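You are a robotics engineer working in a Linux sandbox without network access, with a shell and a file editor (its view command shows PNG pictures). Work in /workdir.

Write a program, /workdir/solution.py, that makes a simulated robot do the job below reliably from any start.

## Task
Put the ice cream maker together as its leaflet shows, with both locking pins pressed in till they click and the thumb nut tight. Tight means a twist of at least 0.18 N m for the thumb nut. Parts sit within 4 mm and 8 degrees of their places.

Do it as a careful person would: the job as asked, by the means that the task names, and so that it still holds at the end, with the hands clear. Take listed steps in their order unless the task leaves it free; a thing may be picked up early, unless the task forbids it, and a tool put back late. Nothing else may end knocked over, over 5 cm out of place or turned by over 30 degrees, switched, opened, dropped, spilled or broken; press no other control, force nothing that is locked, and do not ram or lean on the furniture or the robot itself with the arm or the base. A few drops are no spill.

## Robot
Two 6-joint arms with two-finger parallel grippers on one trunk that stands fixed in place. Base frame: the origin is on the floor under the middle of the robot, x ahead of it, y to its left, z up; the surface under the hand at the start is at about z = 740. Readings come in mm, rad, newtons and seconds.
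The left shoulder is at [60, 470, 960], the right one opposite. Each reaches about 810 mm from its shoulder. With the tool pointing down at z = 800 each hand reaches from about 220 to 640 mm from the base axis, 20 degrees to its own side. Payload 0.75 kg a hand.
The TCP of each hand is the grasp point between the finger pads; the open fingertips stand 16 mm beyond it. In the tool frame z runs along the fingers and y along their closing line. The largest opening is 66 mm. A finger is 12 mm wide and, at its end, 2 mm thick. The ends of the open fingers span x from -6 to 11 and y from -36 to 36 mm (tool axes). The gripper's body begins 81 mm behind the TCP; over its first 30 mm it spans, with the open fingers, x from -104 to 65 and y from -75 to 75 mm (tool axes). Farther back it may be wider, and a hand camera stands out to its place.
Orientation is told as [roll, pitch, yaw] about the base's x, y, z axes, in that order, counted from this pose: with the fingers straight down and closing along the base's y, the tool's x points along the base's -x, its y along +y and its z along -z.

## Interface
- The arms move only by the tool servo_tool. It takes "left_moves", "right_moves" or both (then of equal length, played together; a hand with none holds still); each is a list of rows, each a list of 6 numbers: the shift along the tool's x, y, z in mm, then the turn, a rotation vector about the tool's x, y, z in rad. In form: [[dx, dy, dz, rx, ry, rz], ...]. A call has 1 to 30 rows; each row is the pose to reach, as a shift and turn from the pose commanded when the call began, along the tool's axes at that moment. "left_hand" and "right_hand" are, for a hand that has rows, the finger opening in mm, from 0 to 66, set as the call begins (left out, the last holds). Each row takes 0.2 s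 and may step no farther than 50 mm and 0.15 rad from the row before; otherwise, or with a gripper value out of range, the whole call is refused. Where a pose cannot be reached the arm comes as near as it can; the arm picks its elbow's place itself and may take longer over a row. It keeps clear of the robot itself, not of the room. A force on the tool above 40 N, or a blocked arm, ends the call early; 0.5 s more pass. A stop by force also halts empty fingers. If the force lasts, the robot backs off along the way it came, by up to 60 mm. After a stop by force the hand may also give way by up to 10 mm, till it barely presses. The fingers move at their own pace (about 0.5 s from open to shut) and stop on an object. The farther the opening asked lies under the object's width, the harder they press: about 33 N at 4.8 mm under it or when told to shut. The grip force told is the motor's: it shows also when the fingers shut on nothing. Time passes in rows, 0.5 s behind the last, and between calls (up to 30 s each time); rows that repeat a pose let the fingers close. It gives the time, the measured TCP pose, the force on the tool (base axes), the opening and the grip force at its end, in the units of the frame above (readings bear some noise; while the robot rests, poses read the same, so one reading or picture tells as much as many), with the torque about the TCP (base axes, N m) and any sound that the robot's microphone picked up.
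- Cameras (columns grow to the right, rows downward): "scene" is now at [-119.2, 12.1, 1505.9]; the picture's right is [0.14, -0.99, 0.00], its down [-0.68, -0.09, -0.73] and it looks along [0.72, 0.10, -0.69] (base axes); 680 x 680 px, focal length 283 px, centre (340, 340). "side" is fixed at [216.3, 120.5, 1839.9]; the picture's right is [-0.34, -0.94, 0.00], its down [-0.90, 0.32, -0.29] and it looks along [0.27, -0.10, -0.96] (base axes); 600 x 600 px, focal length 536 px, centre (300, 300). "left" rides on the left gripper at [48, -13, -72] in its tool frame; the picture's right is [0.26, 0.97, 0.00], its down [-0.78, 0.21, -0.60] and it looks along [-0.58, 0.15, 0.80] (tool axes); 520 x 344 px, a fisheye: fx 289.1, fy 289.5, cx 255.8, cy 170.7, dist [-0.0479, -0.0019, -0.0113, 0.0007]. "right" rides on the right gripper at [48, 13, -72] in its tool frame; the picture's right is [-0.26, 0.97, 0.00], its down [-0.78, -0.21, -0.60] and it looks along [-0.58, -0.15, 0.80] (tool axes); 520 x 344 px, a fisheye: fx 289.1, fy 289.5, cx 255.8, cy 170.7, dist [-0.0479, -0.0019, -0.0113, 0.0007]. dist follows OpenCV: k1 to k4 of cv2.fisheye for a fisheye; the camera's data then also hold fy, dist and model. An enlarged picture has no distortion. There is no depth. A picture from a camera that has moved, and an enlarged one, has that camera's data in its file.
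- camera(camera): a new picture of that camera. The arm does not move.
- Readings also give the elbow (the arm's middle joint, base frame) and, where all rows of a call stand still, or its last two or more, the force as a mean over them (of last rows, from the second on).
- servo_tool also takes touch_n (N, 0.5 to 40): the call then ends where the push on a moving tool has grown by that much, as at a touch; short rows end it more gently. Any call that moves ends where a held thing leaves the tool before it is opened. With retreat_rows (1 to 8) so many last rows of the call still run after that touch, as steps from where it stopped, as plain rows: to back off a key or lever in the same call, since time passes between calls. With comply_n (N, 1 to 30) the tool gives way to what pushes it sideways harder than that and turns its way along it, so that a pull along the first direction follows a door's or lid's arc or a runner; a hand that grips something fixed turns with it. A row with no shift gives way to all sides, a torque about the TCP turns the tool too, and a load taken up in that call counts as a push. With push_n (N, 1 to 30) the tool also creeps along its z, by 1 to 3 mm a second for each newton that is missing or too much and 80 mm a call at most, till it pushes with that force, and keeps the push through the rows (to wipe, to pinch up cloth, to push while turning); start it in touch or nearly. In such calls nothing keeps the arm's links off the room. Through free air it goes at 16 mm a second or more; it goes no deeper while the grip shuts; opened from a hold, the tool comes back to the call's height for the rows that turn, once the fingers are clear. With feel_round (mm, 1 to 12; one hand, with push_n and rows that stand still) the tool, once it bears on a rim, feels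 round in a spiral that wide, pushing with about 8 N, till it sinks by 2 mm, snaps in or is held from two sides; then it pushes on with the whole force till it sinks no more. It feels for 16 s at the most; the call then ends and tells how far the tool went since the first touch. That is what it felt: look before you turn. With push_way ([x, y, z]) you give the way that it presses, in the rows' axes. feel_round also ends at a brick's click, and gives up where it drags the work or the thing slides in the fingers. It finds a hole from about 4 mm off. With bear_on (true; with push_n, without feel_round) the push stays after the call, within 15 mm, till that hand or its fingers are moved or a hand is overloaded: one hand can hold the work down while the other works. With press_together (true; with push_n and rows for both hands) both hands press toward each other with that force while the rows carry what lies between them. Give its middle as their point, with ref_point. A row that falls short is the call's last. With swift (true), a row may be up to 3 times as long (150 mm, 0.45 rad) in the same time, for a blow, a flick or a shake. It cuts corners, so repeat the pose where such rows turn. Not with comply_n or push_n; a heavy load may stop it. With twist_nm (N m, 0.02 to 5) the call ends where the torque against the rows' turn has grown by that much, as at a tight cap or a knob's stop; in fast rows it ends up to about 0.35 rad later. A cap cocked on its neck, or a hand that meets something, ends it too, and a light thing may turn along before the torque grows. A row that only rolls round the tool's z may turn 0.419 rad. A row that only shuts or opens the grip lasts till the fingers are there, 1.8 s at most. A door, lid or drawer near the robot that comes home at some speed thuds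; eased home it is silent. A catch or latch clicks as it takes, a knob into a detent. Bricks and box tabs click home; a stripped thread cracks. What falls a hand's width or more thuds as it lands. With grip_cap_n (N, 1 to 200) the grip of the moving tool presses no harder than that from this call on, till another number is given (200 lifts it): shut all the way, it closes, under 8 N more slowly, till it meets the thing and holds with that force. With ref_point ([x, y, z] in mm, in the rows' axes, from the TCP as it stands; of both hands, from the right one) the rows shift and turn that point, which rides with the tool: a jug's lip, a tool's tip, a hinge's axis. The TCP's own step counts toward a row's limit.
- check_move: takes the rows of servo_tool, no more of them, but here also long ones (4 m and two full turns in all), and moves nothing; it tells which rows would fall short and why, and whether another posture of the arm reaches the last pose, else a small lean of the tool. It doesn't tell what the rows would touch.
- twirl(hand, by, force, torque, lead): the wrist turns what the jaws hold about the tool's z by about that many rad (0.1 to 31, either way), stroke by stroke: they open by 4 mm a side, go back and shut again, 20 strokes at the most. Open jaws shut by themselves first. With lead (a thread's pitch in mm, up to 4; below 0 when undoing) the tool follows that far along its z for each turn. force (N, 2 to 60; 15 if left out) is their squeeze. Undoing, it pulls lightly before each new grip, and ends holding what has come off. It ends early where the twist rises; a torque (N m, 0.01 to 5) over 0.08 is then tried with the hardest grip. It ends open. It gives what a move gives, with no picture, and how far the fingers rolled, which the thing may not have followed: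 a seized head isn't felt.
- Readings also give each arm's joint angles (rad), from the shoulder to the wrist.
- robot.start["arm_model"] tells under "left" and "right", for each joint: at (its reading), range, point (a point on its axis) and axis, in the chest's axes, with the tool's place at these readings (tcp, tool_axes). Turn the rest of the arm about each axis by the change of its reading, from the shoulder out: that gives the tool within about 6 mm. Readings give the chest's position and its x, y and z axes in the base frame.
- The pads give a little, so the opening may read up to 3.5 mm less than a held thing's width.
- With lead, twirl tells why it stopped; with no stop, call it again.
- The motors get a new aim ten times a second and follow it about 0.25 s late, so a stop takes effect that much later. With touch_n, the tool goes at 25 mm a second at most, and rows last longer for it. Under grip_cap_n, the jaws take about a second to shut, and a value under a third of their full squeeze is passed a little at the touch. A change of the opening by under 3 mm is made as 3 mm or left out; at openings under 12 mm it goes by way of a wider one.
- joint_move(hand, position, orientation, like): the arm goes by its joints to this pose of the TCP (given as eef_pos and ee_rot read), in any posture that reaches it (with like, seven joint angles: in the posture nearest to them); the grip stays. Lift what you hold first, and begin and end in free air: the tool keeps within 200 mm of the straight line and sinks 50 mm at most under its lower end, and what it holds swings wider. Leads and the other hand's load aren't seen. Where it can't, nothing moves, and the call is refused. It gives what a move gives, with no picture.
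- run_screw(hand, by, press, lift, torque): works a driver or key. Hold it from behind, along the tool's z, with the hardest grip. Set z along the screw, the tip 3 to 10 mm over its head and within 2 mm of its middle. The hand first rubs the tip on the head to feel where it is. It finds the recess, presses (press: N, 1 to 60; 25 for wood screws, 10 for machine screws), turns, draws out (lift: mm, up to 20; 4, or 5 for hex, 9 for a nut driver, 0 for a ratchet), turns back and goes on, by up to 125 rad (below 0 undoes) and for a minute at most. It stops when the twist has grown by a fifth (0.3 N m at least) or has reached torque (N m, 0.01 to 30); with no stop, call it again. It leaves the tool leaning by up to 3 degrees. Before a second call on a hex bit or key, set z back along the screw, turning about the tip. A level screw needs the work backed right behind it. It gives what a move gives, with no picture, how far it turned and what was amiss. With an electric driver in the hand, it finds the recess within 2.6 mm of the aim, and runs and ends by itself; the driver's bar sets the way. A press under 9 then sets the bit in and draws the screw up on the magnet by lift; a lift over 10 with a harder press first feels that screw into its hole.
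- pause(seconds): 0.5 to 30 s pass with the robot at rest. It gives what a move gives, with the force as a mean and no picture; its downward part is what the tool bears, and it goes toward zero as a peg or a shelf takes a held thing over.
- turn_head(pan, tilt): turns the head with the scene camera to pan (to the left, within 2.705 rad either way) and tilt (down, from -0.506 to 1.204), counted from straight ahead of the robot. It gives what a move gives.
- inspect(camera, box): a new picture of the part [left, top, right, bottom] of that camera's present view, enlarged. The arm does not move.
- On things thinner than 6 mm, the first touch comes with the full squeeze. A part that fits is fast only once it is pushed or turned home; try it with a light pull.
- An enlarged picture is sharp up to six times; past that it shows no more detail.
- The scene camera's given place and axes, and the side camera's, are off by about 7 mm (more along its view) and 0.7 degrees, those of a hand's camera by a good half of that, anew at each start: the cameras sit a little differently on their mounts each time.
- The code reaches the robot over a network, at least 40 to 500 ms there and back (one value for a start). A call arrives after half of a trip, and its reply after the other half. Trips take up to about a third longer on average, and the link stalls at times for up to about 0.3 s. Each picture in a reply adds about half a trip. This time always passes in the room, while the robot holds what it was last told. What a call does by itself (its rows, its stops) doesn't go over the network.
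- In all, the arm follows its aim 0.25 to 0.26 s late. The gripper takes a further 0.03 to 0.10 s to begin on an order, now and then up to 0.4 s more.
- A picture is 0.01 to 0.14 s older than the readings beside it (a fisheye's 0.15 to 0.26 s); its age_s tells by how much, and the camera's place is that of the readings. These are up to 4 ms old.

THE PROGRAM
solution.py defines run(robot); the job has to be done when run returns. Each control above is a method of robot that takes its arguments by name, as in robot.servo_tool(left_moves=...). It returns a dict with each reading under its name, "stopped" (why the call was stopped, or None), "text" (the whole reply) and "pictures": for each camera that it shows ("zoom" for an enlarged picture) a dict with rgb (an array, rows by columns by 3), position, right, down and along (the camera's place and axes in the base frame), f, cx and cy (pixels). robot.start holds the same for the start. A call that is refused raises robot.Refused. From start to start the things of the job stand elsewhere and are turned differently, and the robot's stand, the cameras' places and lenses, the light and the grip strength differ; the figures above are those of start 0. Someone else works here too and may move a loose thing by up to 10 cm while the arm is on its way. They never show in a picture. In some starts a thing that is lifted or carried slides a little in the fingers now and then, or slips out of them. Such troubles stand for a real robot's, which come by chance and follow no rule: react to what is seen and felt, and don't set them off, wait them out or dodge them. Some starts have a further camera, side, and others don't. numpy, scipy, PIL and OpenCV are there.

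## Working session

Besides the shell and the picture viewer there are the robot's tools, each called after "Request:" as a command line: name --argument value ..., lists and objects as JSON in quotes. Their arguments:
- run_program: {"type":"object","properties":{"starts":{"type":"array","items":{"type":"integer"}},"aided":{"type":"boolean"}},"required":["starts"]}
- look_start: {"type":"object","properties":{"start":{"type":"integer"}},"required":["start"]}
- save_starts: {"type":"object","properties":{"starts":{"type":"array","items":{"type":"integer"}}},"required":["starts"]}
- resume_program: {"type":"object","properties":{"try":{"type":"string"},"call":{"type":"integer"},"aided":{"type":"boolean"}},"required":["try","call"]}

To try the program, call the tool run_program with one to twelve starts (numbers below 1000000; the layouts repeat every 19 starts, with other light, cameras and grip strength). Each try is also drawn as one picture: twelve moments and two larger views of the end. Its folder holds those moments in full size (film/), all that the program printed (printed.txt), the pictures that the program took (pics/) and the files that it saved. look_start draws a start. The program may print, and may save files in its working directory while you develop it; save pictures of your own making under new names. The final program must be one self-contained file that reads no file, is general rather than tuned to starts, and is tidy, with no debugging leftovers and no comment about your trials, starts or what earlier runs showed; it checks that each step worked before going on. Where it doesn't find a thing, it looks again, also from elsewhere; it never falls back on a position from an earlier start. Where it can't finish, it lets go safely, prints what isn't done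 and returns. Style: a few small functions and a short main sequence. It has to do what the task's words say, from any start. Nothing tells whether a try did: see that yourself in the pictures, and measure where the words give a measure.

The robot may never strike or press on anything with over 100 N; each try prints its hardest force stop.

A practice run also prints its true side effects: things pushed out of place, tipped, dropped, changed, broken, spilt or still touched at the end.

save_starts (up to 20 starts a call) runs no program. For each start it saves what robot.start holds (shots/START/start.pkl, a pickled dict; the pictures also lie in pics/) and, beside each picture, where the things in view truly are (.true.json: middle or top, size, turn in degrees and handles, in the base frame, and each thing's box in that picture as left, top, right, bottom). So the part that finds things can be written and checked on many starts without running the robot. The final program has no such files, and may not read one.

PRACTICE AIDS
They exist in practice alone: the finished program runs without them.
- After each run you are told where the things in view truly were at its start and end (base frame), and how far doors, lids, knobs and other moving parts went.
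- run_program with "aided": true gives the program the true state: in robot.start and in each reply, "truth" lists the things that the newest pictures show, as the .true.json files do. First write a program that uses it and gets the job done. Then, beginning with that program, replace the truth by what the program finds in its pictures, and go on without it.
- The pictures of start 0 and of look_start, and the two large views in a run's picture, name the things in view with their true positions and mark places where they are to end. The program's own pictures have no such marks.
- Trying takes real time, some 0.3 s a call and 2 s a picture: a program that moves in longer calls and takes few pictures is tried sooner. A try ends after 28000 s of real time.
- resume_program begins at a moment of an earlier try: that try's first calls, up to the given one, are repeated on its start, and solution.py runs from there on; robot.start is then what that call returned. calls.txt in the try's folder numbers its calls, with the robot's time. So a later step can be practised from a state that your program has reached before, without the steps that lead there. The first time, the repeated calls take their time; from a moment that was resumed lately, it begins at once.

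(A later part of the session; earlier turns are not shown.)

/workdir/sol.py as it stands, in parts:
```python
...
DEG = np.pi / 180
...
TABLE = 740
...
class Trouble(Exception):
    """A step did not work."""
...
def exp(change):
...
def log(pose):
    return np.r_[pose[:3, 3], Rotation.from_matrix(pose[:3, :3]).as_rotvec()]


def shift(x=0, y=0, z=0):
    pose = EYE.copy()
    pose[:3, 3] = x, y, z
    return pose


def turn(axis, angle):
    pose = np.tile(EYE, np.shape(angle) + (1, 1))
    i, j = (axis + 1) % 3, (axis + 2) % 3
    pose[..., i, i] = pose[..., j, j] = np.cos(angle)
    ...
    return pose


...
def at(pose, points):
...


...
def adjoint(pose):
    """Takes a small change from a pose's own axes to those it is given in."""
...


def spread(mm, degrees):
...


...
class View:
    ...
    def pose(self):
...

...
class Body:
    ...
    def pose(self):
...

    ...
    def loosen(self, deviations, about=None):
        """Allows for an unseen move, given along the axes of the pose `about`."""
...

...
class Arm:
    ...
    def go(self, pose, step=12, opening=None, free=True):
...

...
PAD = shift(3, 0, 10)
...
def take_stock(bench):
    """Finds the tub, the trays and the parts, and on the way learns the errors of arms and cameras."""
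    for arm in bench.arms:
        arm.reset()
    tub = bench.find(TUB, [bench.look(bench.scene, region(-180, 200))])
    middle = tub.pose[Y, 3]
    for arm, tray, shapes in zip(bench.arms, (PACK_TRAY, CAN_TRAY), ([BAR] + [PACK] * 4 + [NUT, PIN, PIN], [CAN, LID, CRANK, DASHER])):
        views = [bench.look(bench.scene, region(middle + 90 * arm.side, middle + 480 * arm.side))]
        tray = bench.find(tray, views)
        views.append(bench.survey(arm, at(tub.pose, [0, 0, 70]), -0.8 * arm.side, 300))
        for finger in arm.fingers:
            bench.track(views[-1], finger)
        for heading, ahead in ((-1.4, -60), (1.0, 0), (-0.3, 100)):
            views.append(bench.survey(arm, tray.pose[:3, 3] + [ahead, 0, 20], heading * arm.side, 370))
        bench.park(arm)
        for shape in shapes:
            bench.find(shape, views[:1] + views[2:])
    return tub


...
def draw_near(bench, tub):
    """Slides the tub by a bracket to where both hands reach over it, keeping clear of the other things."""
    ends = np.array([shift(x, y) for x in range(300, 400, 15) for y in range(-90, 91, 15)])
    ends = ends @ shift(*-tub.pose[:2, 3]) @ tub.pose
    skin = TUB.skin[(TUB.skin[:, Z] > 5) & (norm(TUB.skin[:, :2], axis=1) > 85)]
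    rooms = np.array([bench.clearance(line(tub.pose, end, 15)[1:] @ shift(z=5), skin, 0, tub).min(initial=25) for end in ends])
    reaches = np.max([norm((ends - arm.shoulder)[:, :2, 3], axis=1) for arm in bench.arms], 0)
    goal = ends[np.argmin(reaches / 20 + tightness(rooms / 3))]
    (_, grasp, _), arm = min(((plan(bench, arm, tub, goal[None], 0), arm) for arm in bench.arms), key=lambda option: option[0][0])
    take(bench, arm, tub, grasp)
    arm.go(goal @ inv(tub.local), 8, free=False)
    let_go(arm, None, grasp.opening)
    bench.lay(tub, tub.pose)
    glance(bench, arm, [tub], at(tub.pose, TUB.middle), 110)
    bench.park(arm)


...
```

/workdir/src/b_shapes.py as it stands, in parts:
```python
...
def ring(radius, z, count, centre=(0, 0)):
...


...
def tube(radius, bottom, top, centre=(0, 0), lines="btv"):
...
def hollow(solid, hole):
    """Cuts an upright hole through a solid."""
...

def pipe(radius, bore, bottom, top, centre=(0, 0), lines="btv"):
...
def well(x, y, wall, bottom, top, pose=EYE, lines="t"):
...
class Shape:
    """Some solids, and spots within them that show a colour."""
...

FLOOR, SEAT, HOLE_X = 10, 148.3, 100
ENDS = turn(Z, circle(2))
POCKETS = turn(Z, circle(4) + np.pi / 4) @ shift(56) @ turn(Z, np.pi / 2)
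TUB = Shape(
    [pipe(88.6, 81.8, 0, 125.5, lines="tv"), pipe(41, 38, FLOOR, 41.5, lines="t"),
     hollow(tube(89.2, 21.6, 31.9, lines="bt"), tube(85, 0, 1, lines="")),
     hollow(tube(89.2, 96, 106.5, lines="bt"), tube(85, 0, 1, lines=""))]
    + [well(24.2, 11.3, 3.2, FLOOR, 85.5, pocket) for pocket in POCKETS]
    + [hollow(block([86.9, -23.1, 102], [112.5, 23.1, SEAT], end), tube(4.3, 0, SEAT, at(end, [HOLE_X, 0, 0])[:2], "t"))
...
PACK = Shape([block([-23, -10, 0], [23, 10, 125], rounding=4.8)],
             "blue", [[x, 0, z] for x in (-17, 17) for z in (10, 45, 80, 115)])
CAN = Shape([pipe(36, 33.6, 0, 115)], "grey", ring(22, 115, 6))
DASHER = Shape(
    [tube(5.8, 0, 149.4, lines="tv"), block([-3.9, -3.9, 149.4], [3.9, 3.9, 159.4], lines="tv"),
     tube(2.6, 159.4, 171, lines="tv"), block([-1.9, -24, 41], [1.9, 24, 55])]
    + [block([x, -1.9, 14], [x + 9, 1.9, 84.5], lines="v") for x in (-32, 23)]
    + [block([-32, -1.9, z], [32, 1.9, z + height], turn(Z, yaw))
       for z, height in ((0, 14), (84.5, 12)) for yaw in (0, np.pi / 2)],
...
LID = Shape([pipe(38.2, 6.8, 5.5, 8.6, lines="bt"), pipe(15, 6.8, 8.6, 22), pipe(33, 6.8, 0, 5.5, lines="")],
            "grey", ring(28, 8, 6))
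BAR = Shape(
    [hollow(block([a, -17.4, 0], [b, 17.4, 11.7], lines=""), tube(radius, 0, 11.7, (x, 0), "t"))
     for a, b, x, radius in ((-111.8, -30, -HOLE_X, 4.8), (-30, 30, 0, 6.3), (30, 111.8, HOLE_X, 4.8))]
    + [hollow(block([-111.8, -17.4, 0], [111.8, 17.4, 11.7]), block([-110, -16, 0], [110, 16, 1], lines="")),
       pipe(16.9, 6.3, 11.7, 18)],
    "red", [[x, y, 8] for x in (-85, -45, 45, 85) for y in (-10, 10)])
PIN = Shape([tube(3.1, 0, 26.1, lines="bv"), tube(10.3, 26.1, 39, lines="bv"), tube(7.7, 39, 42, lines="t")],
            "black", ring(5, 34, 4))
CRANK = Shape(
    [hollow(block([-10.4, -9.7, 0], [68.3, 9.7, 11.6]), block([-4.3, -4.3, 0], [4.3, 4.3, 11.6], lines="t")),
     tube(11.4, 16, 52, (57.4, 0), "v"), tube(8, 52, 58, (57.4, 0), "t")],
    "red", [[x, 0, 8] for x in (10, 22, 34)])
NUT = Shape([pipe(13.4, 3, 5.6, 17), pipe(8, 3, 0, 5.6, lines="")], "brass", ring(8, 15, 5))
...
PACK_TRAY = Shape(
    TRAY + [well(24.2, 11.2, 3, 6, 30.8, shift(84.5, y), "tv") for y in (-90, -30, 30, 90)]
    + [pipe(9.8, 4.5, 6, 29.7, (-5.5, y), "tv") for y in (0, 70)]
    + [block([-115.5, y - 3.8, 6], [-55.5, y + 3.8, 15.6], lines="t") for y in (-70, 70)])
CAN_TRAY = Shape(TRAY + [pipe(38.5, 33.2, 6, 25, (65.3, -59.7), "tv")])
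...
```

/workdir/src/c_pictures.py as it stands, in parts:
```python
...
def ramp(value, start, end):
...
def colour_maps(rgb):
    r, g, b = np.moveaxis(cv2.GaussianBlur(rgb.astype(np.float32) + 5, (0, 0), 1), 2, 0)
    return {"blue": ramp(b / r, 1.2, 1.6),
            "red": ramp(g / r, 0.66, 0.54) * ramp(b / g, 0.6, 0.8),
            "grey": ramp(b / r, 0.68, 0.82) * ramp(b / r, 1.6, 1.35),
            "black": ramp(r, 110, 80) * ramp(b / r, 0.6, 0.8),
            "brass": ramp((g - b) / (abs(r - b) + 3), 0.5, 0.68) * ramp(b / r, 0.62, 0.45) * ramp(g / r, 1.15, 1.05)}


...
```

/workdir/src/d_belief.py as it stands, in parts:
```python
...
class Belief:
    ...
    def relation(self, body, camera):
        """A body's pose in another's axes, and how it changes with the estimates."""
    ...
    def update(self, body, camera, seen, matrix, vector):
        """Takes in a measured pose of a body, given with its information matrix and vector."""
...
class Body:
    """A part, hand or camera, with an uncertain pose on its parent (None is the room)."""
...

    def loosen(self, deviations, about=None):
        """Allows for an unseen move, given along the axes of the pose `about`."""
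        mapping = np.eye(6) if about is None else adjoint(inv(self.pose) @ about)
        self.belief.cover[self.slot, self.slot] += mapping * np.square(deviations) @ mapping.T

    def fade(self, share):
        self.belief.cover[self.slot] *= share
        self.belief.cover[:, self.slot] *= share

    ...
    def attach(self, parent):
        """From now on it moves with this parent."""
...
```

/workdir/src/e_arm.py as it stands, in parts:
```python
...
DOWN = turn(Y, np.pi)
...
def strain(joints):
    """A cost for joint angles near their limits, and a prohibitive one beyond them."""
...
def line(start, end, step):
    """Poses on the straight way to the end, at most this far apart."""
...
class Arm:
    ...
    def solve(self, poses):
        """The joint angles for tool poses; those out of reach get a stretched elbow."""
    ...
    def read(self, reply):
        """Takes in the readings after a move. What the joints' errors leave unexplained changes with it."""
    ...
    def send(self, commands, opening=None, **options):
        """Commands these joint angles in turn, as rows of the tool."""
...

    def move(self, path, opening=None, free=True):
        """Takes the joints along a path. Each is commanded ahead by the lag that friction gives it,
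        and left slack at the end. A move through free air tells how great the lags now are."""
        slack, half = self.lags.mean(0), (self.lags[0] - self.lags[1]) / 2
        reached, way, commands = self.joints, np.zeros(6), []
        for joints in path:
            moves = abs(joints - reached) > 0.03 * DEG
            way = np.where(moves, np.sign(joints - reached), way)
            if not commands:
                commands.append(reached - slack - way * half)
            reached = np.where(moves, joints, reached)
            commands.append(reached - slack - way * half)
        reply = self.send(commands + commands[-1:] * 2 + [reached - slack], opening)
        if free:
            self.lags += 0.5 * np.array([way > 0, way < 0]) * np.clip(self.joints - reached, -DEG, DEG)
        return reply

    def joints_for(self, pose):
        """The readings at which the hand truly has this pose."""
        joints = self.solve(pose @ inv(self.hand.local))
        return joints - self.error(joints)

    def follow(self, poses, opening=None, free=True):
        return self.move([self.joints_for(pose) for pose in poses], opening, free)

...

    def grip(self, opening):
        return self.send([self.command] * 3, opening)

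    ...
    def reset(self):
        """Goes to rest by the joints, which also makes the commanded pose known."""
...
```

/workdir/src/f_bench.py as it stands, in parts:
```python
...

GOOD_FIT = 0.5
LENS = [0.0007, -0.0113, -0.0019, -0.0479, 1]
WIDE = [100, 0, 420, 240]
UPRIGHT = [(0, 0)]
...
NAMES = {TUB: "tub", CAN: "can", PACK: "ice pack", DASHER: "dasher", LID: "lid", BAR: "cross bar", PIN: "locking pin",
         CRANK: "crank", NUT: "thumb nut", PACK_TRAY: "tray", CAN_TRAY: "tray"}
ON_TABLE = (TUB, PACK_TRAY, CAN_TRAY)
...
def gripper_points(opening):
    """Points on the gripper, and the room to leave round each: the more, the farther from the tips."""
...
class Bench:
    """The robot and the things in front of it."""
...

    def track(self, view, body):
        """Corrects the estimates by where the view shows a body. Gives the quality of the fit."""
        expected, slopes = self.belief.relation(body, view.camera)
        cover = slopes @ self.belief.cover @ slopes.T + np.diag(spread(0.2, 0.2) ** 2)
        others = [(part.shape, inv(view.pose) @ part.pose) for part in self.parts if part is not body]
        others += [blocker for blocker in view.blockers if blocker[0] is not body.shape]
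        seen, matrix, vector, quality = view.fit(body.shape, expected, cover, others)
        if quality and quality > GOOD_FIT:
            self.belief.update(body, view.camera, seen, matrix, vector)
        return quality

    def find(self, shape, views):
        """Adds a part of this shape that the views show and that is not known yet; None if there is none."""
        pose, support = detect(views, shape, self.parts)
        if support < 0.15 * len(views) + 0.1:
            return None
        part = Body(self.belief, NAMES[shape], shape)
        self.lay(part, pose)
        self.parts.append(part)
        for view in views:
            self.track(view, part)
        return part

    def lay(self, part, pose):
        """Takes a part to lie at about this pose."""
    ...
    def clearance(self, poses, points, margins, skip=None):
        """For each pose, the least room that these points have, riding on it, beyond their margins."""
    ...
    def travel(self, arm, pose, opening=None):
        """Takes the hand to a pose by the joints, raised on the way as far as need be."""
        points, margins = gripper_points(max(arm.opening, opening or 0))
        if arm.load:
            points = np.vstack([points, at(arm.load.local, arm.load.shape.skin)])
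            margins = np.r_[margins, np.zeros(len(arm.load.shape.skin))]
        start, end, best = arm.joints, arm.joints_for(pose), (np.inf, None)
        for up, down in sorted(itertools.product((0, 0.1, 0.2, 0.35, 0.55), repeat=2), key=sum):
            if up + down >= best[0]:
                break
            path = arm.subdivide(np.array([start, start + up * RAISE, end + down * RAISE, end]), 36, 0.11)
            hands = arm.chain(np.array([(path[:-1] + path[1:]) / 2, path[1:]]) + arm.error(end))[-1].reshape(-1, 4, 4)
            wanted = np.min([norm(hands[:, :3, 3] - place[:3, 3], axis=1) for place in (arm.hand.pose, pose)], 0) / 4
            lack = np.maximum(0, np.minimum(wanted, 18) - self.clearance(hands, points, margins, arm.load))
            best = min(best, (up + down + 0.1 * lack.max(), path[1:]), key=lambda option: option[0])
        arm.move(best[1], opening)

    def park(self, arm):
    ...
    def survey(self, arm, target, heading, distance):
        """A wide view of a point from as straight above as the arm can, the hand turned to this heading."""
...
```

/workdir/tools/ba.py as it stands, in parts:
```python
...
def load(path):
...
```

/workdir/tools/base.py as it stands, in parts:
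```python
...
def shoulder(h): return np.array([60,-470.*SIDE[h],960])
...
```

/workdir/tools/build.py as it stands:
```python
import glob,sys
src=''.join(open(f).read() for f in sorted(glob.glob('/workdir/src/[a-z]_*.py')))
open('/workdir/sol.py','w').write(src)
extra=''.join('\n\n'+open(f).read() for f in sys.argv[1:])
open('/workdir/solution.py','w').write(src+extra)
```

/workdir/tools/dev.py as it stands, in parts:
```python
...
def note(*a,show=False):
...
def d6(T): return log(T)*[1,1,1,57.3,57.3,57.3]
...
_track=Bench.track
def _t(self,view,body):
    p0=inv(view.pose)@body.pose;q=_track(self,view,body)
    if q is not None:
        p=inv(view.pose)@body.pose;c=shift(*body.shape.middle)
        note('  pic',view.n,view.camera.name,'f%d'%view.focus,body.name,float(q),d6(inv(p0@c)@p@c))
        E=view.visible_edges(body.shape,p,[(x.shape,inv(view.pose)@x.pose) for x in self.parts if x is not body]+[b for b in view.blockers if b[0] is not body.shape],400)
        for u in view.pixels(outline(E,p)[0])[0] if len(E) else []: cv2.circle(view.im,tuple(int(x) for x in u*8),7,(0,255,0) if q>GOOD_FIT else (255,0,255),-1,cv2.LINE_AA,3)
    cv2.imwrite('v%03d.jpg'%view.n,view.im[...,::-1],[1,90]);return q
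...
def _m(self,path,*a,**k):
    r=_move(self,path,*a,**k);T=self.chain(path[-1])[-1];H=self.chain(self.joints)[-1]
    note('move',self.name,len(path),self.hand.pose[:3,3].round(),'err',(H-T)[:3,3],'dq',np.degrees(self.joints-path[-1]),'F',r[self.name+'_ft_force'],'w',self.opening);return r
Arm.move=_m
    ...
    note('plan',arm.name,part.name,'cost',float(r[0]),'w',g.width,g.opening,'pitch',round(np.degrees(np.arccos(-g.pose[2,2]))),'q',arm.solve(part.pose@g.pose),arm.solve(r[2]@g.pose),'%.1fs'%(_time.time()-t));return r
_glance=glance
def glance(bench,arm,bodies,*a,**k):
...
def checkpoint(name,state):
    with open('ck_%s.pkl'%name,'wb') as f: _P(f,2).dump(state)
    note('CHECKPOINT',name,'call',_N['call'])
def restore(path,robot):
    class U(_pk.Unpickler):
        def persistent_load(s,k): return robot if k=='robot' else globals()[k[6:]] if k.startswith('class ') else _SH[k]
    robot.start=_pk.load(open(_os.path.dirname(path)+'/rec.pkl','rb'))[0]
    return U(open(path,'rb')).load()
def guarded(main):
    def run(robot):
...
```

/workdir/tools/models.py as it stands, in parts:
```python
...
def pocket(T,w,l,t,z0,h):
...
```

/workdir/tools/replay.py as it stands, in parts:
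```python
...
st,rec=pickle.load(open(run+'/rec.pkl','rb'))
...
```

View /tmp/a.png

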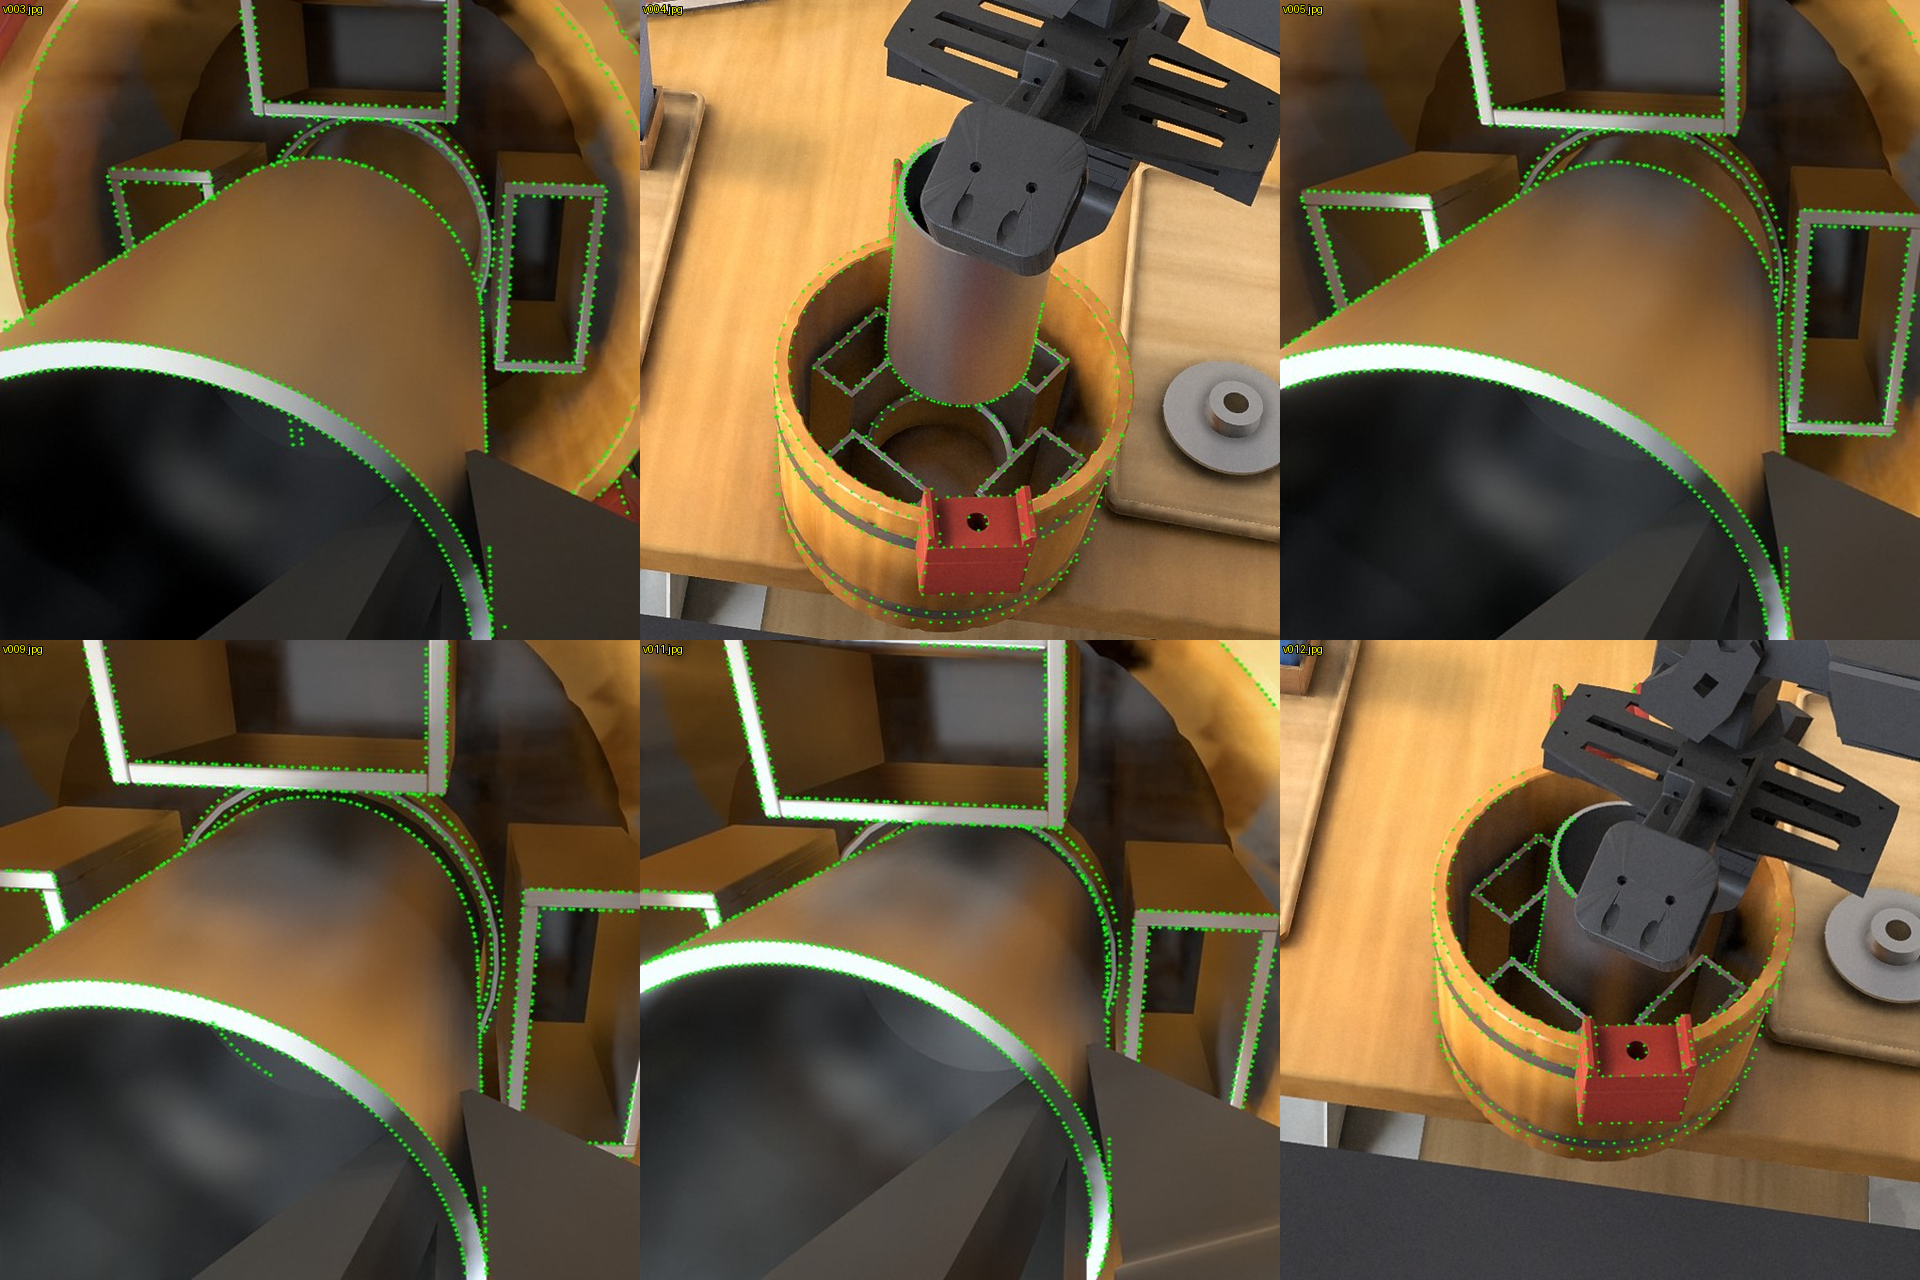

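```bash
cd /workdir && cat > e3.py <<'E'
@guarded
def run(robot):
    b=restore('/workdir/runs/012_start22/ck_hover.pkl',robot);tub=b.parts[0]
    arm=b.arms[1];part=arm.load
    seat=turn(Z,-135*DEG)
    def at_h(h): return tub.pose@shift(z=h)@seat@inv(part.local)
    def look():
        part.loosen(spread(.5,1),arm.hand.pose@PAD);tub.loosen(spread([1,1,0],[0,0,.5]))
        glance(b,arm,[tub,part],at(tub.pose,[0,0,70]),80);note('seen',d6(inv(tub.pose)@part.pose),'tub',tub.pose[:2,3],show=True)
    for h in (46,43,40,37,34,30,25,20,15,10,5):
        r=arm.go(at_h(h),4,free=False);note(h,d6(inv(tub.pose)@part.pose),r['right_ft_force'],show=True)
        if h in(37,25,5): look()
E
python3 tools/build.py tools/dev.py e3.py; tail -3 runs/012_start22/calls.txt
```

```text
66 182.1 s servo_tool
67 182.2 s inspect
68 182.5 s inspect
```

Request:
resume_program --try "runs/012_start22" --call 64

```text
start 22: the program ran to its end; ended at 188 s after 17 calls; force stops 0; side effects: ic can is still touched; picture: runs/013_start22/film.png
truly, at the start (base frame, mm): ice cream tub middle [500.0, 34.0, 818.0], turned 11.0 degrees; ice pack middle [431.0, 318.0, 808.0], turned -105.0 degrees; ice pack middle [496.0, 390.0, 808.0], turned 99.0 degrees; ice pack middle [555.0, 275.0, 808.0], turned 0.0 degrees; ice pack middle [555.0, 215.0, 808.0], turned 0.0 degrees; cream can middle [482.0, -202.0, 803.0], turned 2.0 degrees; dasher middle [646.0, -259.0, 825.0], turned -128.0 degrees; cream can lid middle [385.0, -168.0, 757.0], turned -93.0 degrees; cross bar middle [333.0, 396.0, 760.0], turned -72.0 degrees; hand crank middle [402.0, -316.0, 775.0], turned 70.0 degrees; locking pin middle [475.0, 322.0, 757.0], turned -123.0 degrees; locking pin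 middle [608.0, 367.0, 753.0], turned -14.0 degrees; thumb nut middle [438.0, 262.0, 754.0], turned 91.0 degrees; cream can tray middle [441.0, -237.0, 753.0], turned -93.0 degrees; ice pack tray middle [470.0, 305.0, 755.0], turned -90.0 degrees
truly, at the end (base frame, mm): ice cream tub middle [318.0, -4.0, 818.0], turned 10.0 degrees; ice pack middle [431.0, 318.0, 808.0], turned -105.0 degrees; ice pack middle [496.0, 390.0, 808.0], turned 99.0 degrees; ice pack middle [555.0, 275.0, 808.0], turned 0.0 degrees; ice pack middle [555.0, 215.0, 808.0], turned 0.0 degrees; cream can middle [318.0, -4.0, 811.0], turned 34.0 degrees; dasher middle [646.0, -259.0, 825.0], turned -128.0 degrees; cream can lid middle [385.0, -168.0, 757.0], turned -93.0 degrees; cross bar middle [333.0, 396.0, 760.0], turned -72.0 degrees; hand crank middle [402.0, -316.0, 775.0], turned 70.0 degrees; locking pin middle [475.0, 322.0, 757.0], turned -123.0 degrees; locking pin middle [608.0, 367.0, 753.0], turned -14.0 degrees; thumb nut middle [438.0, 262.0, 754.0], turned 91.0 degrees; cream can tray middle [441.0, -237.0, 753.0], turned -93.0 degrees; ice pack tray middle [470.0, 305.0, 755.0], turned -90.0 degrees
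46 [  -0.59    0.43   44.78   -0.01   -0.04 -135.05] [1.8, 5.9, -0.1]
43 [   0.31    1.21   41.9     0.24    0.01 -135.02] [3.5, 5.9, 1.0]
40 [  -0.11    1.09   39.03    0.12    0.14 -135.  ] [4.0, 8.1, 1.3]
37 [   0.1    -0.41   34.82   -0.06   -0.2  -134.98] [-6.6, -10.6, -4.0]
seen [  -0.41   -0.74   35.4    -0.17   -0.23 -135.01] tub [311.76  -7.91]
34 [   0.28    0.92   32.48   -0.02   -0.   -135.13] [2.0, 3.6, -0.2]
30 [   0.36    0.66   28.28    0.23    0.06 -135.08] [-1.3, -2.1, -2.5]
25 [  -0.87    0.05   23.85   -0.04    0.04 -135.11] [1.8, 1.2, -0.3]
seen [  -1.21   -0.08   24.21    0.1     0.11 -135.08] tub [311.76  -7.89]
20 [  -0.7    -0.48   18.76   -0.05   -0.14 -134.79] [-0.5, -0.2, -1.3]
15 [  -0.9    -0.7    15.4    -0.13   -0.03 -135.11] [-1.2, -2.0, -2.5]
10 [   0.34    0.3    15.13    0.12    0.02 -135.05] [2.0, 3.3, 6.4]
5 [   1.8     2.25   15.33    0.87    0.5  -135.08] [-3.8, -6.3, 10.4]
seen [  -0.04    1.04   15.65   -0.07    0.22 -134.87] tub [311.91  -7.88]
calls 17 pics 6 clock 187.00 real 55
```

```bash
cd /workdir && python3 - <<'E'
s=open('src/b_shapes.py').read()
s=s.replace("FLOOR, SEAT, HOLE_X = 10, 148.3, 100","FLOOR, SEAT, HOLE_X = 14, 148.3, 100")
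s=s.replace('''[pipe(88.6, 81.8, 0, 125.5, lines="tv"), pipe(41, 38, FLOOR, 41.5, lines="t"),
     hollow(tube(89.2, 21.6, 31.9, lines="bt"), tube(85, 0, 1, lines="")),
''','''[pipe(88.6, 81.8, 0, 125.5, lines="t"), pipe(40.4, 38.8, FLOOR, 43.5, lines="t"),
''')
s=s.replace("well(24.2, 11.3, 3.2, FLOOR, 85.5, pocket)","well(24.2, 11.3, 3.1, FLOOR, 85.2, pocket)")
s=s.replace('CAN = Shape([pipe(36, 33.6, 0, 115)], "grey", ring(22, 115, 6))','CAN = Shape([pipe(36, 33.65, 0, 114)], "grey", ring(22, 114, 6))')
open('src/b_shapes.py','w').write(s)

s=open('src/c_pictures.py').read()
s=s.replace('"black": ramp(r, 110, 80) * ramp(b / r, 0.6, 0.8),','"black": ramp(r, 110, 80) * ramp(b / r, 0.6, 0.8) * ramp(g / r, 1.45, 1.25),')
open('src/c_pictures.py','w').write(s)

s=open('src/d_belief.py').read()
old=s[s.index("    def loosen("):s.index("    def fade(")]
s=s.replace(old,'''    def doubt(self, deviations, about=None):
        """The covariance of an unseen move that is given along the axes of the pose `about`."""
        mapping = np.eye(6) if about is None else adjoint(inv(self.pose) @ about)
        return mapping * np.square(deviations) @ mapping.T

    def loosen(self, deviations, about=None):
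        self.belief.cover[self.slot, self.slot] += self.doubt(deviations, about)

''')
open('src/d_belief.py','w').write(s)

s=open('src/e_arm.py').read()
old=s[s.index("    def move("):s.index("    def joints_for(")]
s=s.replace(old,'''    def move(self, path, opening=None, learn=0.6):
        """Takes the joints along a path. Each is commanded ahead by the lag that friction gives it,
        and left slack at the end. In free air, a share of what they miss by is learnt as lag."""
        slack, half = self.lags.mean(0), (self.lags[0] - self.lags[1]) / 2
        reached, way, commands = self.joints, np.zeros(6), []
        for joints in path:
            moves = abs(joints - reached) > 0.03 * DEG
            way = np.where(moves, np.sign(joints - reached), way)
            if not commands and len(path) > 1:
                commands.append(reached - slack - way * half)
            reached = np.where(moves, joints, reached)
            commands.append(reached - slack - way * half)
        reply = self.send(commands + commands[-1:] * 2 + [reached - slack], opening)
        shares = np.where([way > 0, way < 0], 1, 0.6) * abs(way)
        self.lags += learn * shares * np.clip(self.joints - reached, -2 * DEG, 2 * DEG)
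        return reply

''')
old=s[s.index("    def follow("):s.index("    def grip(")]
s=s.replace(old,'''    def go(self, pose, step=12, opening=None, learn=0.4):
        return self.move([self.joints_for(each) for each in line(self.hand.pose, pose, step)], opening, learn)

''')
open('src/e_arm.py','w').write(s)

s=open('src/f_bench.py').read()
old=s[s.index("    def track("):s.index("    def find(")]
s=s.replace(old,'''    def track(self, view, body, slip=None):
        """Corrects the estimates by where the view shows a body. Gives the quality of the fit.

        A slip is an unseen move, as for Body.loosen, that is allowed for if it explains the view better.
        """
        expected, slopes = self.belief.relation(body, view.camera)
        cover = slopes @ self.belief.cover @ slopes.T + np.diag(spread(0.2, 0.2) ** 2)
        others = [(part.shape, inv(view.pose) @ part.pose) for part in self.parts if part is not body]
        others += [blocker for blocker in view.blockers if blocker[0] is not body.shape]
        *fit, quality = view.fit(body.shape, expected, cover, others)
        if slip and quality is not None and quality < 0.8:
            *wider, better = view.fit(body.shape, expected, cover + body.doubt(*slip), others)
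            if better > max(quality + 0.12, GOOD_FIT + 0.1):
                fit, quality = wider, better
                body.loosen(*slip)
        if quality and quality > GOOD_FIT:
            self.belief.update(body, view.camera, *fit)
        return quality

    def slip(self, part):
        """How a part may move unseen: in the fingers, on the table, or where it sits."""
        for arm in self.arms:
            if part is arm.load:
                return spread([4, 1, 4], [2, 8, 2]), arm.hand.pose @ PAD
        if part.shape in ON_TABLE:
            return spread([8, 8, 0], [0, 0, 4]), part.pose
        return spread(3, [3, 3, 8]), shift(*at(part.pose, part.shape.middle))

    def watch(self, cameras, parts, points, doubt=0.1):
        """Looks at these points and corrects the parts' poses. Gives each part's best fit."""
        slips = [self.slip(part) for part in parts]
        for part, (deviations, about) in zip(parts, slips):
            part.loosen(doubt * deviations, about)
        views = [self.look(camera, points) for camera in cameras]
        return np.max([[self.track(view, *each) or 0 for each in zip(parts, slips)] for view in views], 0)

''')
s=s.replace("GOOD_FIT = 0.5\n","GOOD_FIT = 0.5\nPAD = shift(3, 0, 10)\n")
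s=s.replace("arm.move(best[1], opening)","arm.move(best[1], opening, 0.7)")
open('src/f_bench.py','w').write(s)
E
cat > src/g_steps.py <<'E'
# ---------------------------------------------------------------- taking hold

STAND_OFF = 50


class Grasp:
    """A way to hold a part: the hand's pose on it, its width there, the play for the open fingers, a cost."""

    def __init__(self, pose, width, play, cost):
        self.pose, self.width, self.opening, self.cost = pose, width, min(66, width + 2 * play), cost


def grasps(point, width, yaws, pitches=range(-40, 41, 8), plays=(8, 4), cost=0):
    """The grasps at a point, turned about the part's axis and leaning about the closing line."""
    return [Grasp(turn(Z, yaw) @ shift(*point) @ turn(Y, pitch * DEG) @ turn(Z, flip) @ DOWN @ inv(PAD),
                  width, play, cost + (pitch / max(*pitches, 1)) ** 2 + 2 / play)
            for yaw in yaws for pitch in pitches for flip in circle(2) for play in plays]


GRASPS = {
    TUB: grasps([HOLE_X, 0, 143], 47, circle(2), plays=[9]),
    CAN: grasps([0, 34.8, 100], 2.4, circle(24), plays=[8]),
    PACK: grasps([0, 0, 114], 20, [0]) + grasps([0, 0, 112], 46, [np.pi / 2], cost=0.5),
    DASHER: grasps([0, 0, 132], 11.6, circle(24) / 2, plays=[9]),
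    LID: grasps([0, 0, 17.5], 30, circle(12) / 2, plays=[8]),
    BAR: grasps([0, 0, 8.5], 34.8, [0]),
    PIN: grasps([0, 0, 33.5], 20.6, circle(36) / 2, range(-100, 101, 10), (5, 2.5)),
    CRANK: grasps([8, 0, 8.5], 19.4, [0]),
    NUT: grasps([0, 0, 13], 26.8, circle(24) / 2, [0], (7, 3.5)),
}
for each in GRASPS[NUT]:
    each.pose = each.pose @ shift(PAD[X, 3])


def tightness(room):
    """A cost for little room."""
    return 2 * np.exp(-np.maximum(room, 0) / 2) + 5 * np.maximum(-room, 0)


def reach_costs(arm, hands, rise):
    """What it costs the arm to bring the hand to these poses along its axis, and up or down by rise."""
    poses = hands, hands @ shift(z=-STAND_OFF), shift(z=rise) @ hands
    return np.max([strain(arm.solve(each) - arm.errors[:6]) for each in poses], 0)


def room_cost(bench, hand, opening, rise, skip):
    poses = np.array([hand, hand @ shift(z=-12), hand @ shift(z=-30), shift(z=rise) @ hand])
    return tightness(bench.clearance(poses, *gripper_points(opening), skip).min())


def plan(bench, arm, part, goals, rise):
    """The cheapest grasp of a part and goal pose for it, and their cost."""
    options = GRASPS[part.shape]
    poses = np.array([grasp.pose for grasp in options])
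    takes, puts = part.pose @ poses, goals[:, None] @ poses
    blindness = 8 * np.maximum(0, -(poses @ arm.mount)[:, Z, Z] - 0.82)
    costs = reach_costs(arm, takes, 40) + [grasp.cost for grasp in options] + blindness + reach_costs(arm, puts, rise)
    costs += 0.05 * abs(arm.solve(puts)[..., 5] - arm.solve(takes)[:, 5])
    checked = set()
    while True:
        goal, k = np.unravel_index(costs.argmin(), costs.shape)
        if (goal, k) in checked or costs[goal, k] > 100:
            return costs[goal, k], options[k], goals[goal]
        if k in checked:
            costs[goal, k] += room_cost(bench, puts[goal, k], options[k].width + 8, rise, part)
        else:
            costs[:, k] += room_cost(bench, takes[k], options[k].opening, 40, None)
        checked.add((goal, k) if k in checked else k)


def around(point, radius):
    return np.asarray(point) + radius * np.r_[np.eye(3), -np.eye(3)]


def sees(bench, arm, part, radius):
    """Whether the hand's camera shows the part about where it is thought to be."""
    points = np.r_[at(part.pose, part.shape.skin), around(at(part.pose, part.shape.middle), radius)]
    return bench.watch([arm.camera], [part], points, 0.25)[0] > GOOD_FIT


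def take(bench, arm, part, grasp):
    """Closes the hand on a part."""
    bench.travel(arm, part.pose @ grasp.pose @ shift(z=-STAND_OFF), grasp.opening)
    if not sees(bench, arm, part, 45):
        raise Trouble(f"the {part.name} is not where it was")
    arm.go(part.pose @ grasp.pose @ shift(z=-22))
    if not sees(bench, arm, part, 30):
        raise Trouble(f"the {part.name} has moved")
    for _ in range(4):
        arm.go(part.pose @ grasp.pose, 7)
        if norm(log(inv(arm.hand.pose) @ part.pose @ grasp.pose)[:3]) < 1.8:
            break
    arm.grip(0)
    if not grasp.width - 5 < arm.opening < grasp.width + 3:
        raise Trouble(f"the {part.name} is not in the hand")
    part.attach(arm.hand)
    part.loosen(spread(1.5, 3), arm.hand.pose @ PAD)
    arm.load, arm.unloaded_lags = part, arm.lags.copy()


def let_go(arm, parent):
    """Opens the hand and draws it back; what it held now rests on the parent."""
    part, arm.load, arm.lags = arm.load, None, arm.unloaded_lags
    part.attach(parent)
    arm.go(arm.hand.pose, opening=min(66, arm.opening + 10), learn=0)
    arm.go(arm.hand.pose @ shift(z=-STAND_OFF))


# ---------------------------------------------------------------- fitting in

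class Insertion:
    """Brings the held part straight down to its seat, a pose on a base."""

    def __init__(self, bench, arm, base, goal):
        self.bench, self.arm, self.part, self.base, self.seat = bench, arm, arm.load, base, inv(base.pose) @ goal

    def hand_at(self, height):
        return self.base.pose @ shift(z=height) @ self.seat @ inv(self.part.local)

    def miss(self):
        """How far the part is from its seat: sideways and in height."""
        x, y, z = (inv(self.base.pose @ self.seat) @ self.part.pose)[:3, 3]
        return np.hypot(x, y), z

    def look(self, doubt=0.1):
        parts = list(dict.fromkeys([self.bench.parts[0], self.base, self.part]))
        points = np.r_[at(self.part.pose, self.part.shape.skin), around(self.part.pose[:3, 3], 55)]
        fits = self.bench.watch([self.arm.camera, self.bench.scene], parts, points, doubt)
        for part, fit in zip(parts, fits):
            if fit < GOOD_FIT and part in (parts[0], parts[-1]):
                raise Trouble(f"the {part.name} is not where it should be")

    def hover(self, height):
        self.bench.travel(self.arm, self.hand_at(height))
        self.look(0.3)

    def aim(self, height, play):
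        for _ in range(5):
            if self.miss()[0] < play and abs(self.miss()[1] - height) < 2.5:
                break
            self.arm.go(self.hand_at(height), 8)

    def sink(self, end, push=7):
        """Goes down in short steps, unless the part bears on something. Tells whether it got to this height."""
        height = self.miss()[1]
        while end < self.miss()[1] < height + push:
            height -= 3
            self.arm.go(self.hand_at(height), learn=0)
        return self.miss()[1] <= end

    def enter(self, gate, play, depth=4):
        """Gets the part past a height at which it meets a rim."""
        for attempt in range(8):
            if attempt or self.miss()[1] > gate + 8:
                self.arm.go(self.hand_at(gate + 5), 8, learn=0 if attempt else 0.4)
                self.look()
            self.aim(gate + 3, play)
            if self.sink(gate - depth):
                return
        raise Trouble(f"the {self.part.name} does not go in")

    def settle(self):
        """Lowers the part till it rests, and lets go."""
        if self.miss()[1] > 8:
            self.arm.go(self.hand_at(5), 5, learn=0)
        self.sink(-4, 4)
        let_go(self.arm, self.base)
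        self.look(0.4)


E
cat > src/h_job.py <<'E'
# ---------------------------------------------------------------- the job

ROUND, SQUARE = turn(Z, circle(24)), turn(Z, circle(4))
CAN_FLOOR = FLOOR + 3


def region(y_from, y_to):
    return [[x, y, z] for x, z in ((210, TABLE), (680, TABLE), (680, TABLE + 150)) for y in (y_from, y_to)]


def take_stock(bench):
    """Finds the tub, the trays and the parts, and on the way learns the errors of arms and cameras."""
    for arm in bench.arms:
        arm.reset()
    tub = bench.find(TUB, [bench.look(bench.scene, region(-180, 200))])
    middle = tub.pose[Y, 3]
    for arm, tray, shapes in zip(bench.arms, (PACK_TRAY, CAN_TRAY), ([BAR] + [PACK] * 4 + [NUT, PIN, PIN], [CAN, LID, CRANK, DASHER])):
        views = [bench.look(bench.scene, region(middle + 90 * arm.side, middle + 480 * arm.side))]
        first = bench.survey(arm, at(tub.pose, [0, 0, 70]), -0.8 * arm.side, 300)
        for finger in arm.fingers:
            bench.track(first, finger)
        tray = bench.find(tray, views) or bench.find(tray, [bench.survey(arm, [450, middle + 280 * arm.side, TABLE], 0, 400)])
        for heading, ahead in ((-1.4, -60), (1.0, 0), (-0.3, 100)):
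            views.append(bench.survey(arm, tray.pose[:3, 3] + [ahead, 0, 20], heading * arm.side, 370))
        bench.park(arm)
        for shape in shapes:
            bench.find(shape, views)
    return tub


def arm_for(bench, part):
    return min(bench.arms, key=lambda arm: norm(part.pose[:3, 3] - arm.shoulder[:3, 3]))


def search(bench, shape, place):
    """Looks for a loose part round a place, from several sides."""
    arm = min(bench.arms, key=lambda arm: norm(place - arm.shoulder[:3, 3]))
    for each in bench.arms:
        bench.park(each)
    views = [bench.look(bench.scene, around(place, 190))]
    for heading in (-1.2, 0.8, -0.2, -2):
        views.append(bench.survey(arm, place, heading * arm.side, 330))
        part = len(views) > 2 and bench.find(shape, views)
        if part:
            return part
    raise Trouble(f"no {NAMES[shape]} is to be seen")


def fetch(bench, shape, goals, rise):
    """Takes up a loose part of this shape. Gives the arm, and the one of the goals that suits its hold."""
    place = np.array([450, -250 if shape in (CAN, LID, CRANK, DASHER) else 280, TABLE])
    for attempt in range(4):
        loose = [part for part in bench.parts if part.shape is shape and part.parent is None]
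        part = max(loose, key=lambda part: part.pose[X, 3]) if loose else search(bench, shape, place)
        arm = arm_for(bench, part)
        for other in bench.arms:
            if other is not arm:
                bench.park(other)
        cost, grasp, goal = plan(bench, arm, part, goals, rise)
        try:
            take(bench, arm, part, grasp)
            arm.go(shift(z=rise / 3 + 10) @ arm.hand.pose, learn=0.8)
            return arm, goal
        except Trouble:
            place = np.r_[part.pose[:2, 3], TABLE]
            bench.parts.remove(part)
            arm.load = None
            arm.go(arm.hand.pose, opening=grasp.opening, learn=0)
            arm.go(arm.hand.pose @ shift(z=-STAND_OFF))
    raise Trouble(f"the {NAMES[shape]} could not be taken")


def draw_near(bench, tub):
    """Slides the tub by a bracket to where both hands reach over it, keeping clear of the other things."""
    ends = np.array([shift(x, y) for x in range(300, 400, 15) for y in range(-90, 91, 15)])
    ends = ends @ shift(*-tub.pose[:2, 3]) @ tub.pose
    skin = TUB.skin[(TUB.skin[:, Z] > 5) & (norm(TUB.skin[:, :2], axis=1) > 85)]
    rooms = np.array([bench.clearance(line(tub.pose, end, 15)[1:] @ shift(z=5), skin, 0, tub).min(initial=25) for end in ends])
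    reaches = np.max([norm((ends - arm.shoulder)[:, :2, 3], axis=1) for arm in bench.arms], 0)
    goal = ends[np.argmin(reaches / 20 + tightness(rooms / 3))]
    (_, grasp, _), arm = min(((plan(bench, arm, tub, goal[None], 0), arm) for arm in bench.arms), key=lambda option: option[0][0])
    take(bench, arm, tub, grasp)
    arm.go(goal @ inv(tub.local), 8, learn=0)
    let_go(arm, None)
    bench.lay(tub, tub.pose)
    bench.watch([arm.camera, bench.scene], [tub], at(tub.pose, TUB.skin))


def start_insertion(bench, shape, base, seats, height):
    arm, goal = fetch(bench, shape, base.pose @ seats, height)
    job = Insertion(bench, arm, base, goal)
    job.hover(height)
    return job


def fit_can(bench, tub):
    job = start_insertion(bench, CAN, tub, shift(z=FLOOR) @ ROUND, 125)
    job.enter(71, 2.5)
    job.enter(29.5, 1)
    job.settle()
    return job.part


def fit_pack(bench, tub):
    packs = [part.local[:3, 3] for part in bench.parts if part.shape is PACK and part.parent is tub]
    free = np.array([pocket for pocket in POCKETS if all(norm(pack - pocket[:3, 3]) > 40 for pack in packs)])
    job = start_insertion(bench, PACK, tub, (shift(z=FLOOR) @ free[:, None] @ ENDS).reshape(-1, 4, 4), 125)
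    job.enter(71, 1.2, 8)
    job.settle()


def fit_dasher(bench, tub):
    job = start_insertion(bench, DASHER, tub, shift(z=CAN_FLOOR) @ SQUARE, 130)
    job.enter(111, 0.8)
    job.enter(26.5, 1)
    job.settle()
    return job.part


def over_shaft(bench, shape, tub, dasher, seats, plays):
    """Threads a part over the dasher's shaft; from then on it aims for its seat on the tub."""
    arm, goal = fetch(bench, shape, tub.pose @ seats, 210 - seats[0, Z, 3])
    seat = inv(tub.pose) @ goal
    level = seat[Z, 3] - CAN_FLOOR
    job = Insertion(bench, arm, dasher, shift(*at(dasher.pose, [0, 0, level]) - goal[:3, 3]) @ goal)
    job.hover(190 - level)
    for gate, play in zip((171, 159.4, 149.4), plays):
        job.enter(gate - level, play)
    return Insertion(bench, arm, tub, tub.pose @ seat)


def fit_lid(bench, tub, dasher):
    job = over_shaft(bench, LID, tub, dasher, shift(z=FLOOR + 108.5) @ ROUND, (2, 1, 0.8))
    job.enter(5.5, 0.7, 3.5)
    job.settle()


def fit_bar(bench, tub, dasher):
    job = over_shaft(bench, BAR, tub, dasher, shift(z=SEAT) @ ENDS, (2, 0.8, 0.6))
    job.enter(7.7, 0.8)
    job.settle()
    return job.part


E
python3 - <<'E'
s=open('/workdir/tools/dev.py').read()
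s=s.replace("def _t(self,view,body):\n    p0=inv(view.pose)@body.pose;q=_track(self,view,body)","def _t(self,view,body,*a):\n    p0=inv(view.pose)@body.pose;q=_track(self,view,body,*a)")
a=s.index("_glance=glance");b=s.index("_SH=")
s=s[:a]+'''def _wrap(cls,name,post):
    f=getattr(cls,name)
    def g(self,*a,**k):
        try: r=f(self,*a,**k)
        except Trouble as t: note('TROUBLE in',name,t);raise
        post(self,r,a);return r
    setattr(cls,name,g)
def _off(s): return d6(inv(s.base.pose@s.seat)@s.part.pose).round(1)
_wrap(Insertion,'look',lambda s,r,a:note('LOOK',s.part.name,_off(s),'base',d6(inv(s.bench.parts[0].pose)@s.base.pose if s.base.parent else s.base.pose).round(1),'hand',d6(inv(DOWN)@s.part.local).round(1) if s.arm.load else ''))
_wrap(Insertion,'aim',lambda s,r,a:note('AIM',s.part.name,a,_off(s)))
_wrap(Insertion,'sink',lambda s,r,a:note('SINK',s.part.name,a,r,_off(s)))
_wrap(Insertion,'settle',lambda s,r,a:note('SEATED',s.part.name,_off(s),show=True))
_TI=Trouble.__init__
def _ti(s,*a): note('Trouble:',*a,show=True);_TI(s,*a)
Trouble.__init__=_ti
'''+s[b:]
s=s.replace("""    note('move',self.name,len(path),self.hand.pose[:3,3].round(),'err',(H-T)[:3,3],'dq',np.degrees(self.joints-path[-1]),'F',r[self.name+'_ft_force'],'w',self.opening);return r""",
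"""    note('  move',self.name,len(path),self.hand.pose[:3,3].round(),'err',(H-T)[:3,3].round(1),'w',self.opening);return r""")
s=s.replace("d6(inv(p0@c)@p@c))","d6(inv(p0@c)@p@c).round(1))")
s=s.replace("note('CHECKPOINT',name,'call',_N['call'])","note('CHECKPOINT',name,'call',_N['call']+_N.get('base',0))")
s=s.replace("""    robot.start=_pk.load(open(_os.path.dirname(path)+'/rec.pkl','rb'))[0]
""","""    robot.start=_pk.load(open(_os.path.dirname(path)+'/rec.pkl','rb'))[0]
    tag='CHECKPOINT '+_os.path.basename(path)[3:-4]+' ';_N['base']=int([l for l in open(_os.path.dirname(path)+'/log.txt') if tag in l][0].split()[-1])
""")
open('/workdir/tools/dev.py','w').write(s)
E
cat > e1.py <<'E'
@guarded
def run(robot):
    b=Bench(robot);tub=take_stock(b);checkpoint('stock',b)
    draw_near(b,tub);checkpoint('near',b)
    fit_can(b,tub);checkpoint('can',b)
    for k in range(4): fit_pack(b,tub)
    checkpoint('packs',b)
    d=fit_dasher(b,tub);checkpoint('dasher',b)
    fit_lid(b,tub,d);checkpoint('lid',b)
    fit_bar(b,tub,d);checkpoint('bar',b)
E
python3 tools/build.py tools/dev.py e1.py; timeout 200 python3 tools/replay.py runs/007_start22; tail -5 /tmp/rp/log.txt
```

```text
[3 4] detect tub 1 0.68 [504.  29. 820.] tilt 0 0.6s
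[3 4]   pic 1 scene f1121 tub 0.85 [-5.4  0.5 -3.8 -0.   0.4  0.1]
[5 15]   move left 22 [ 441.   93. 1001.] err [-8.2 -5.7 -5.9] w 66.00diverged at 5: inspect
```

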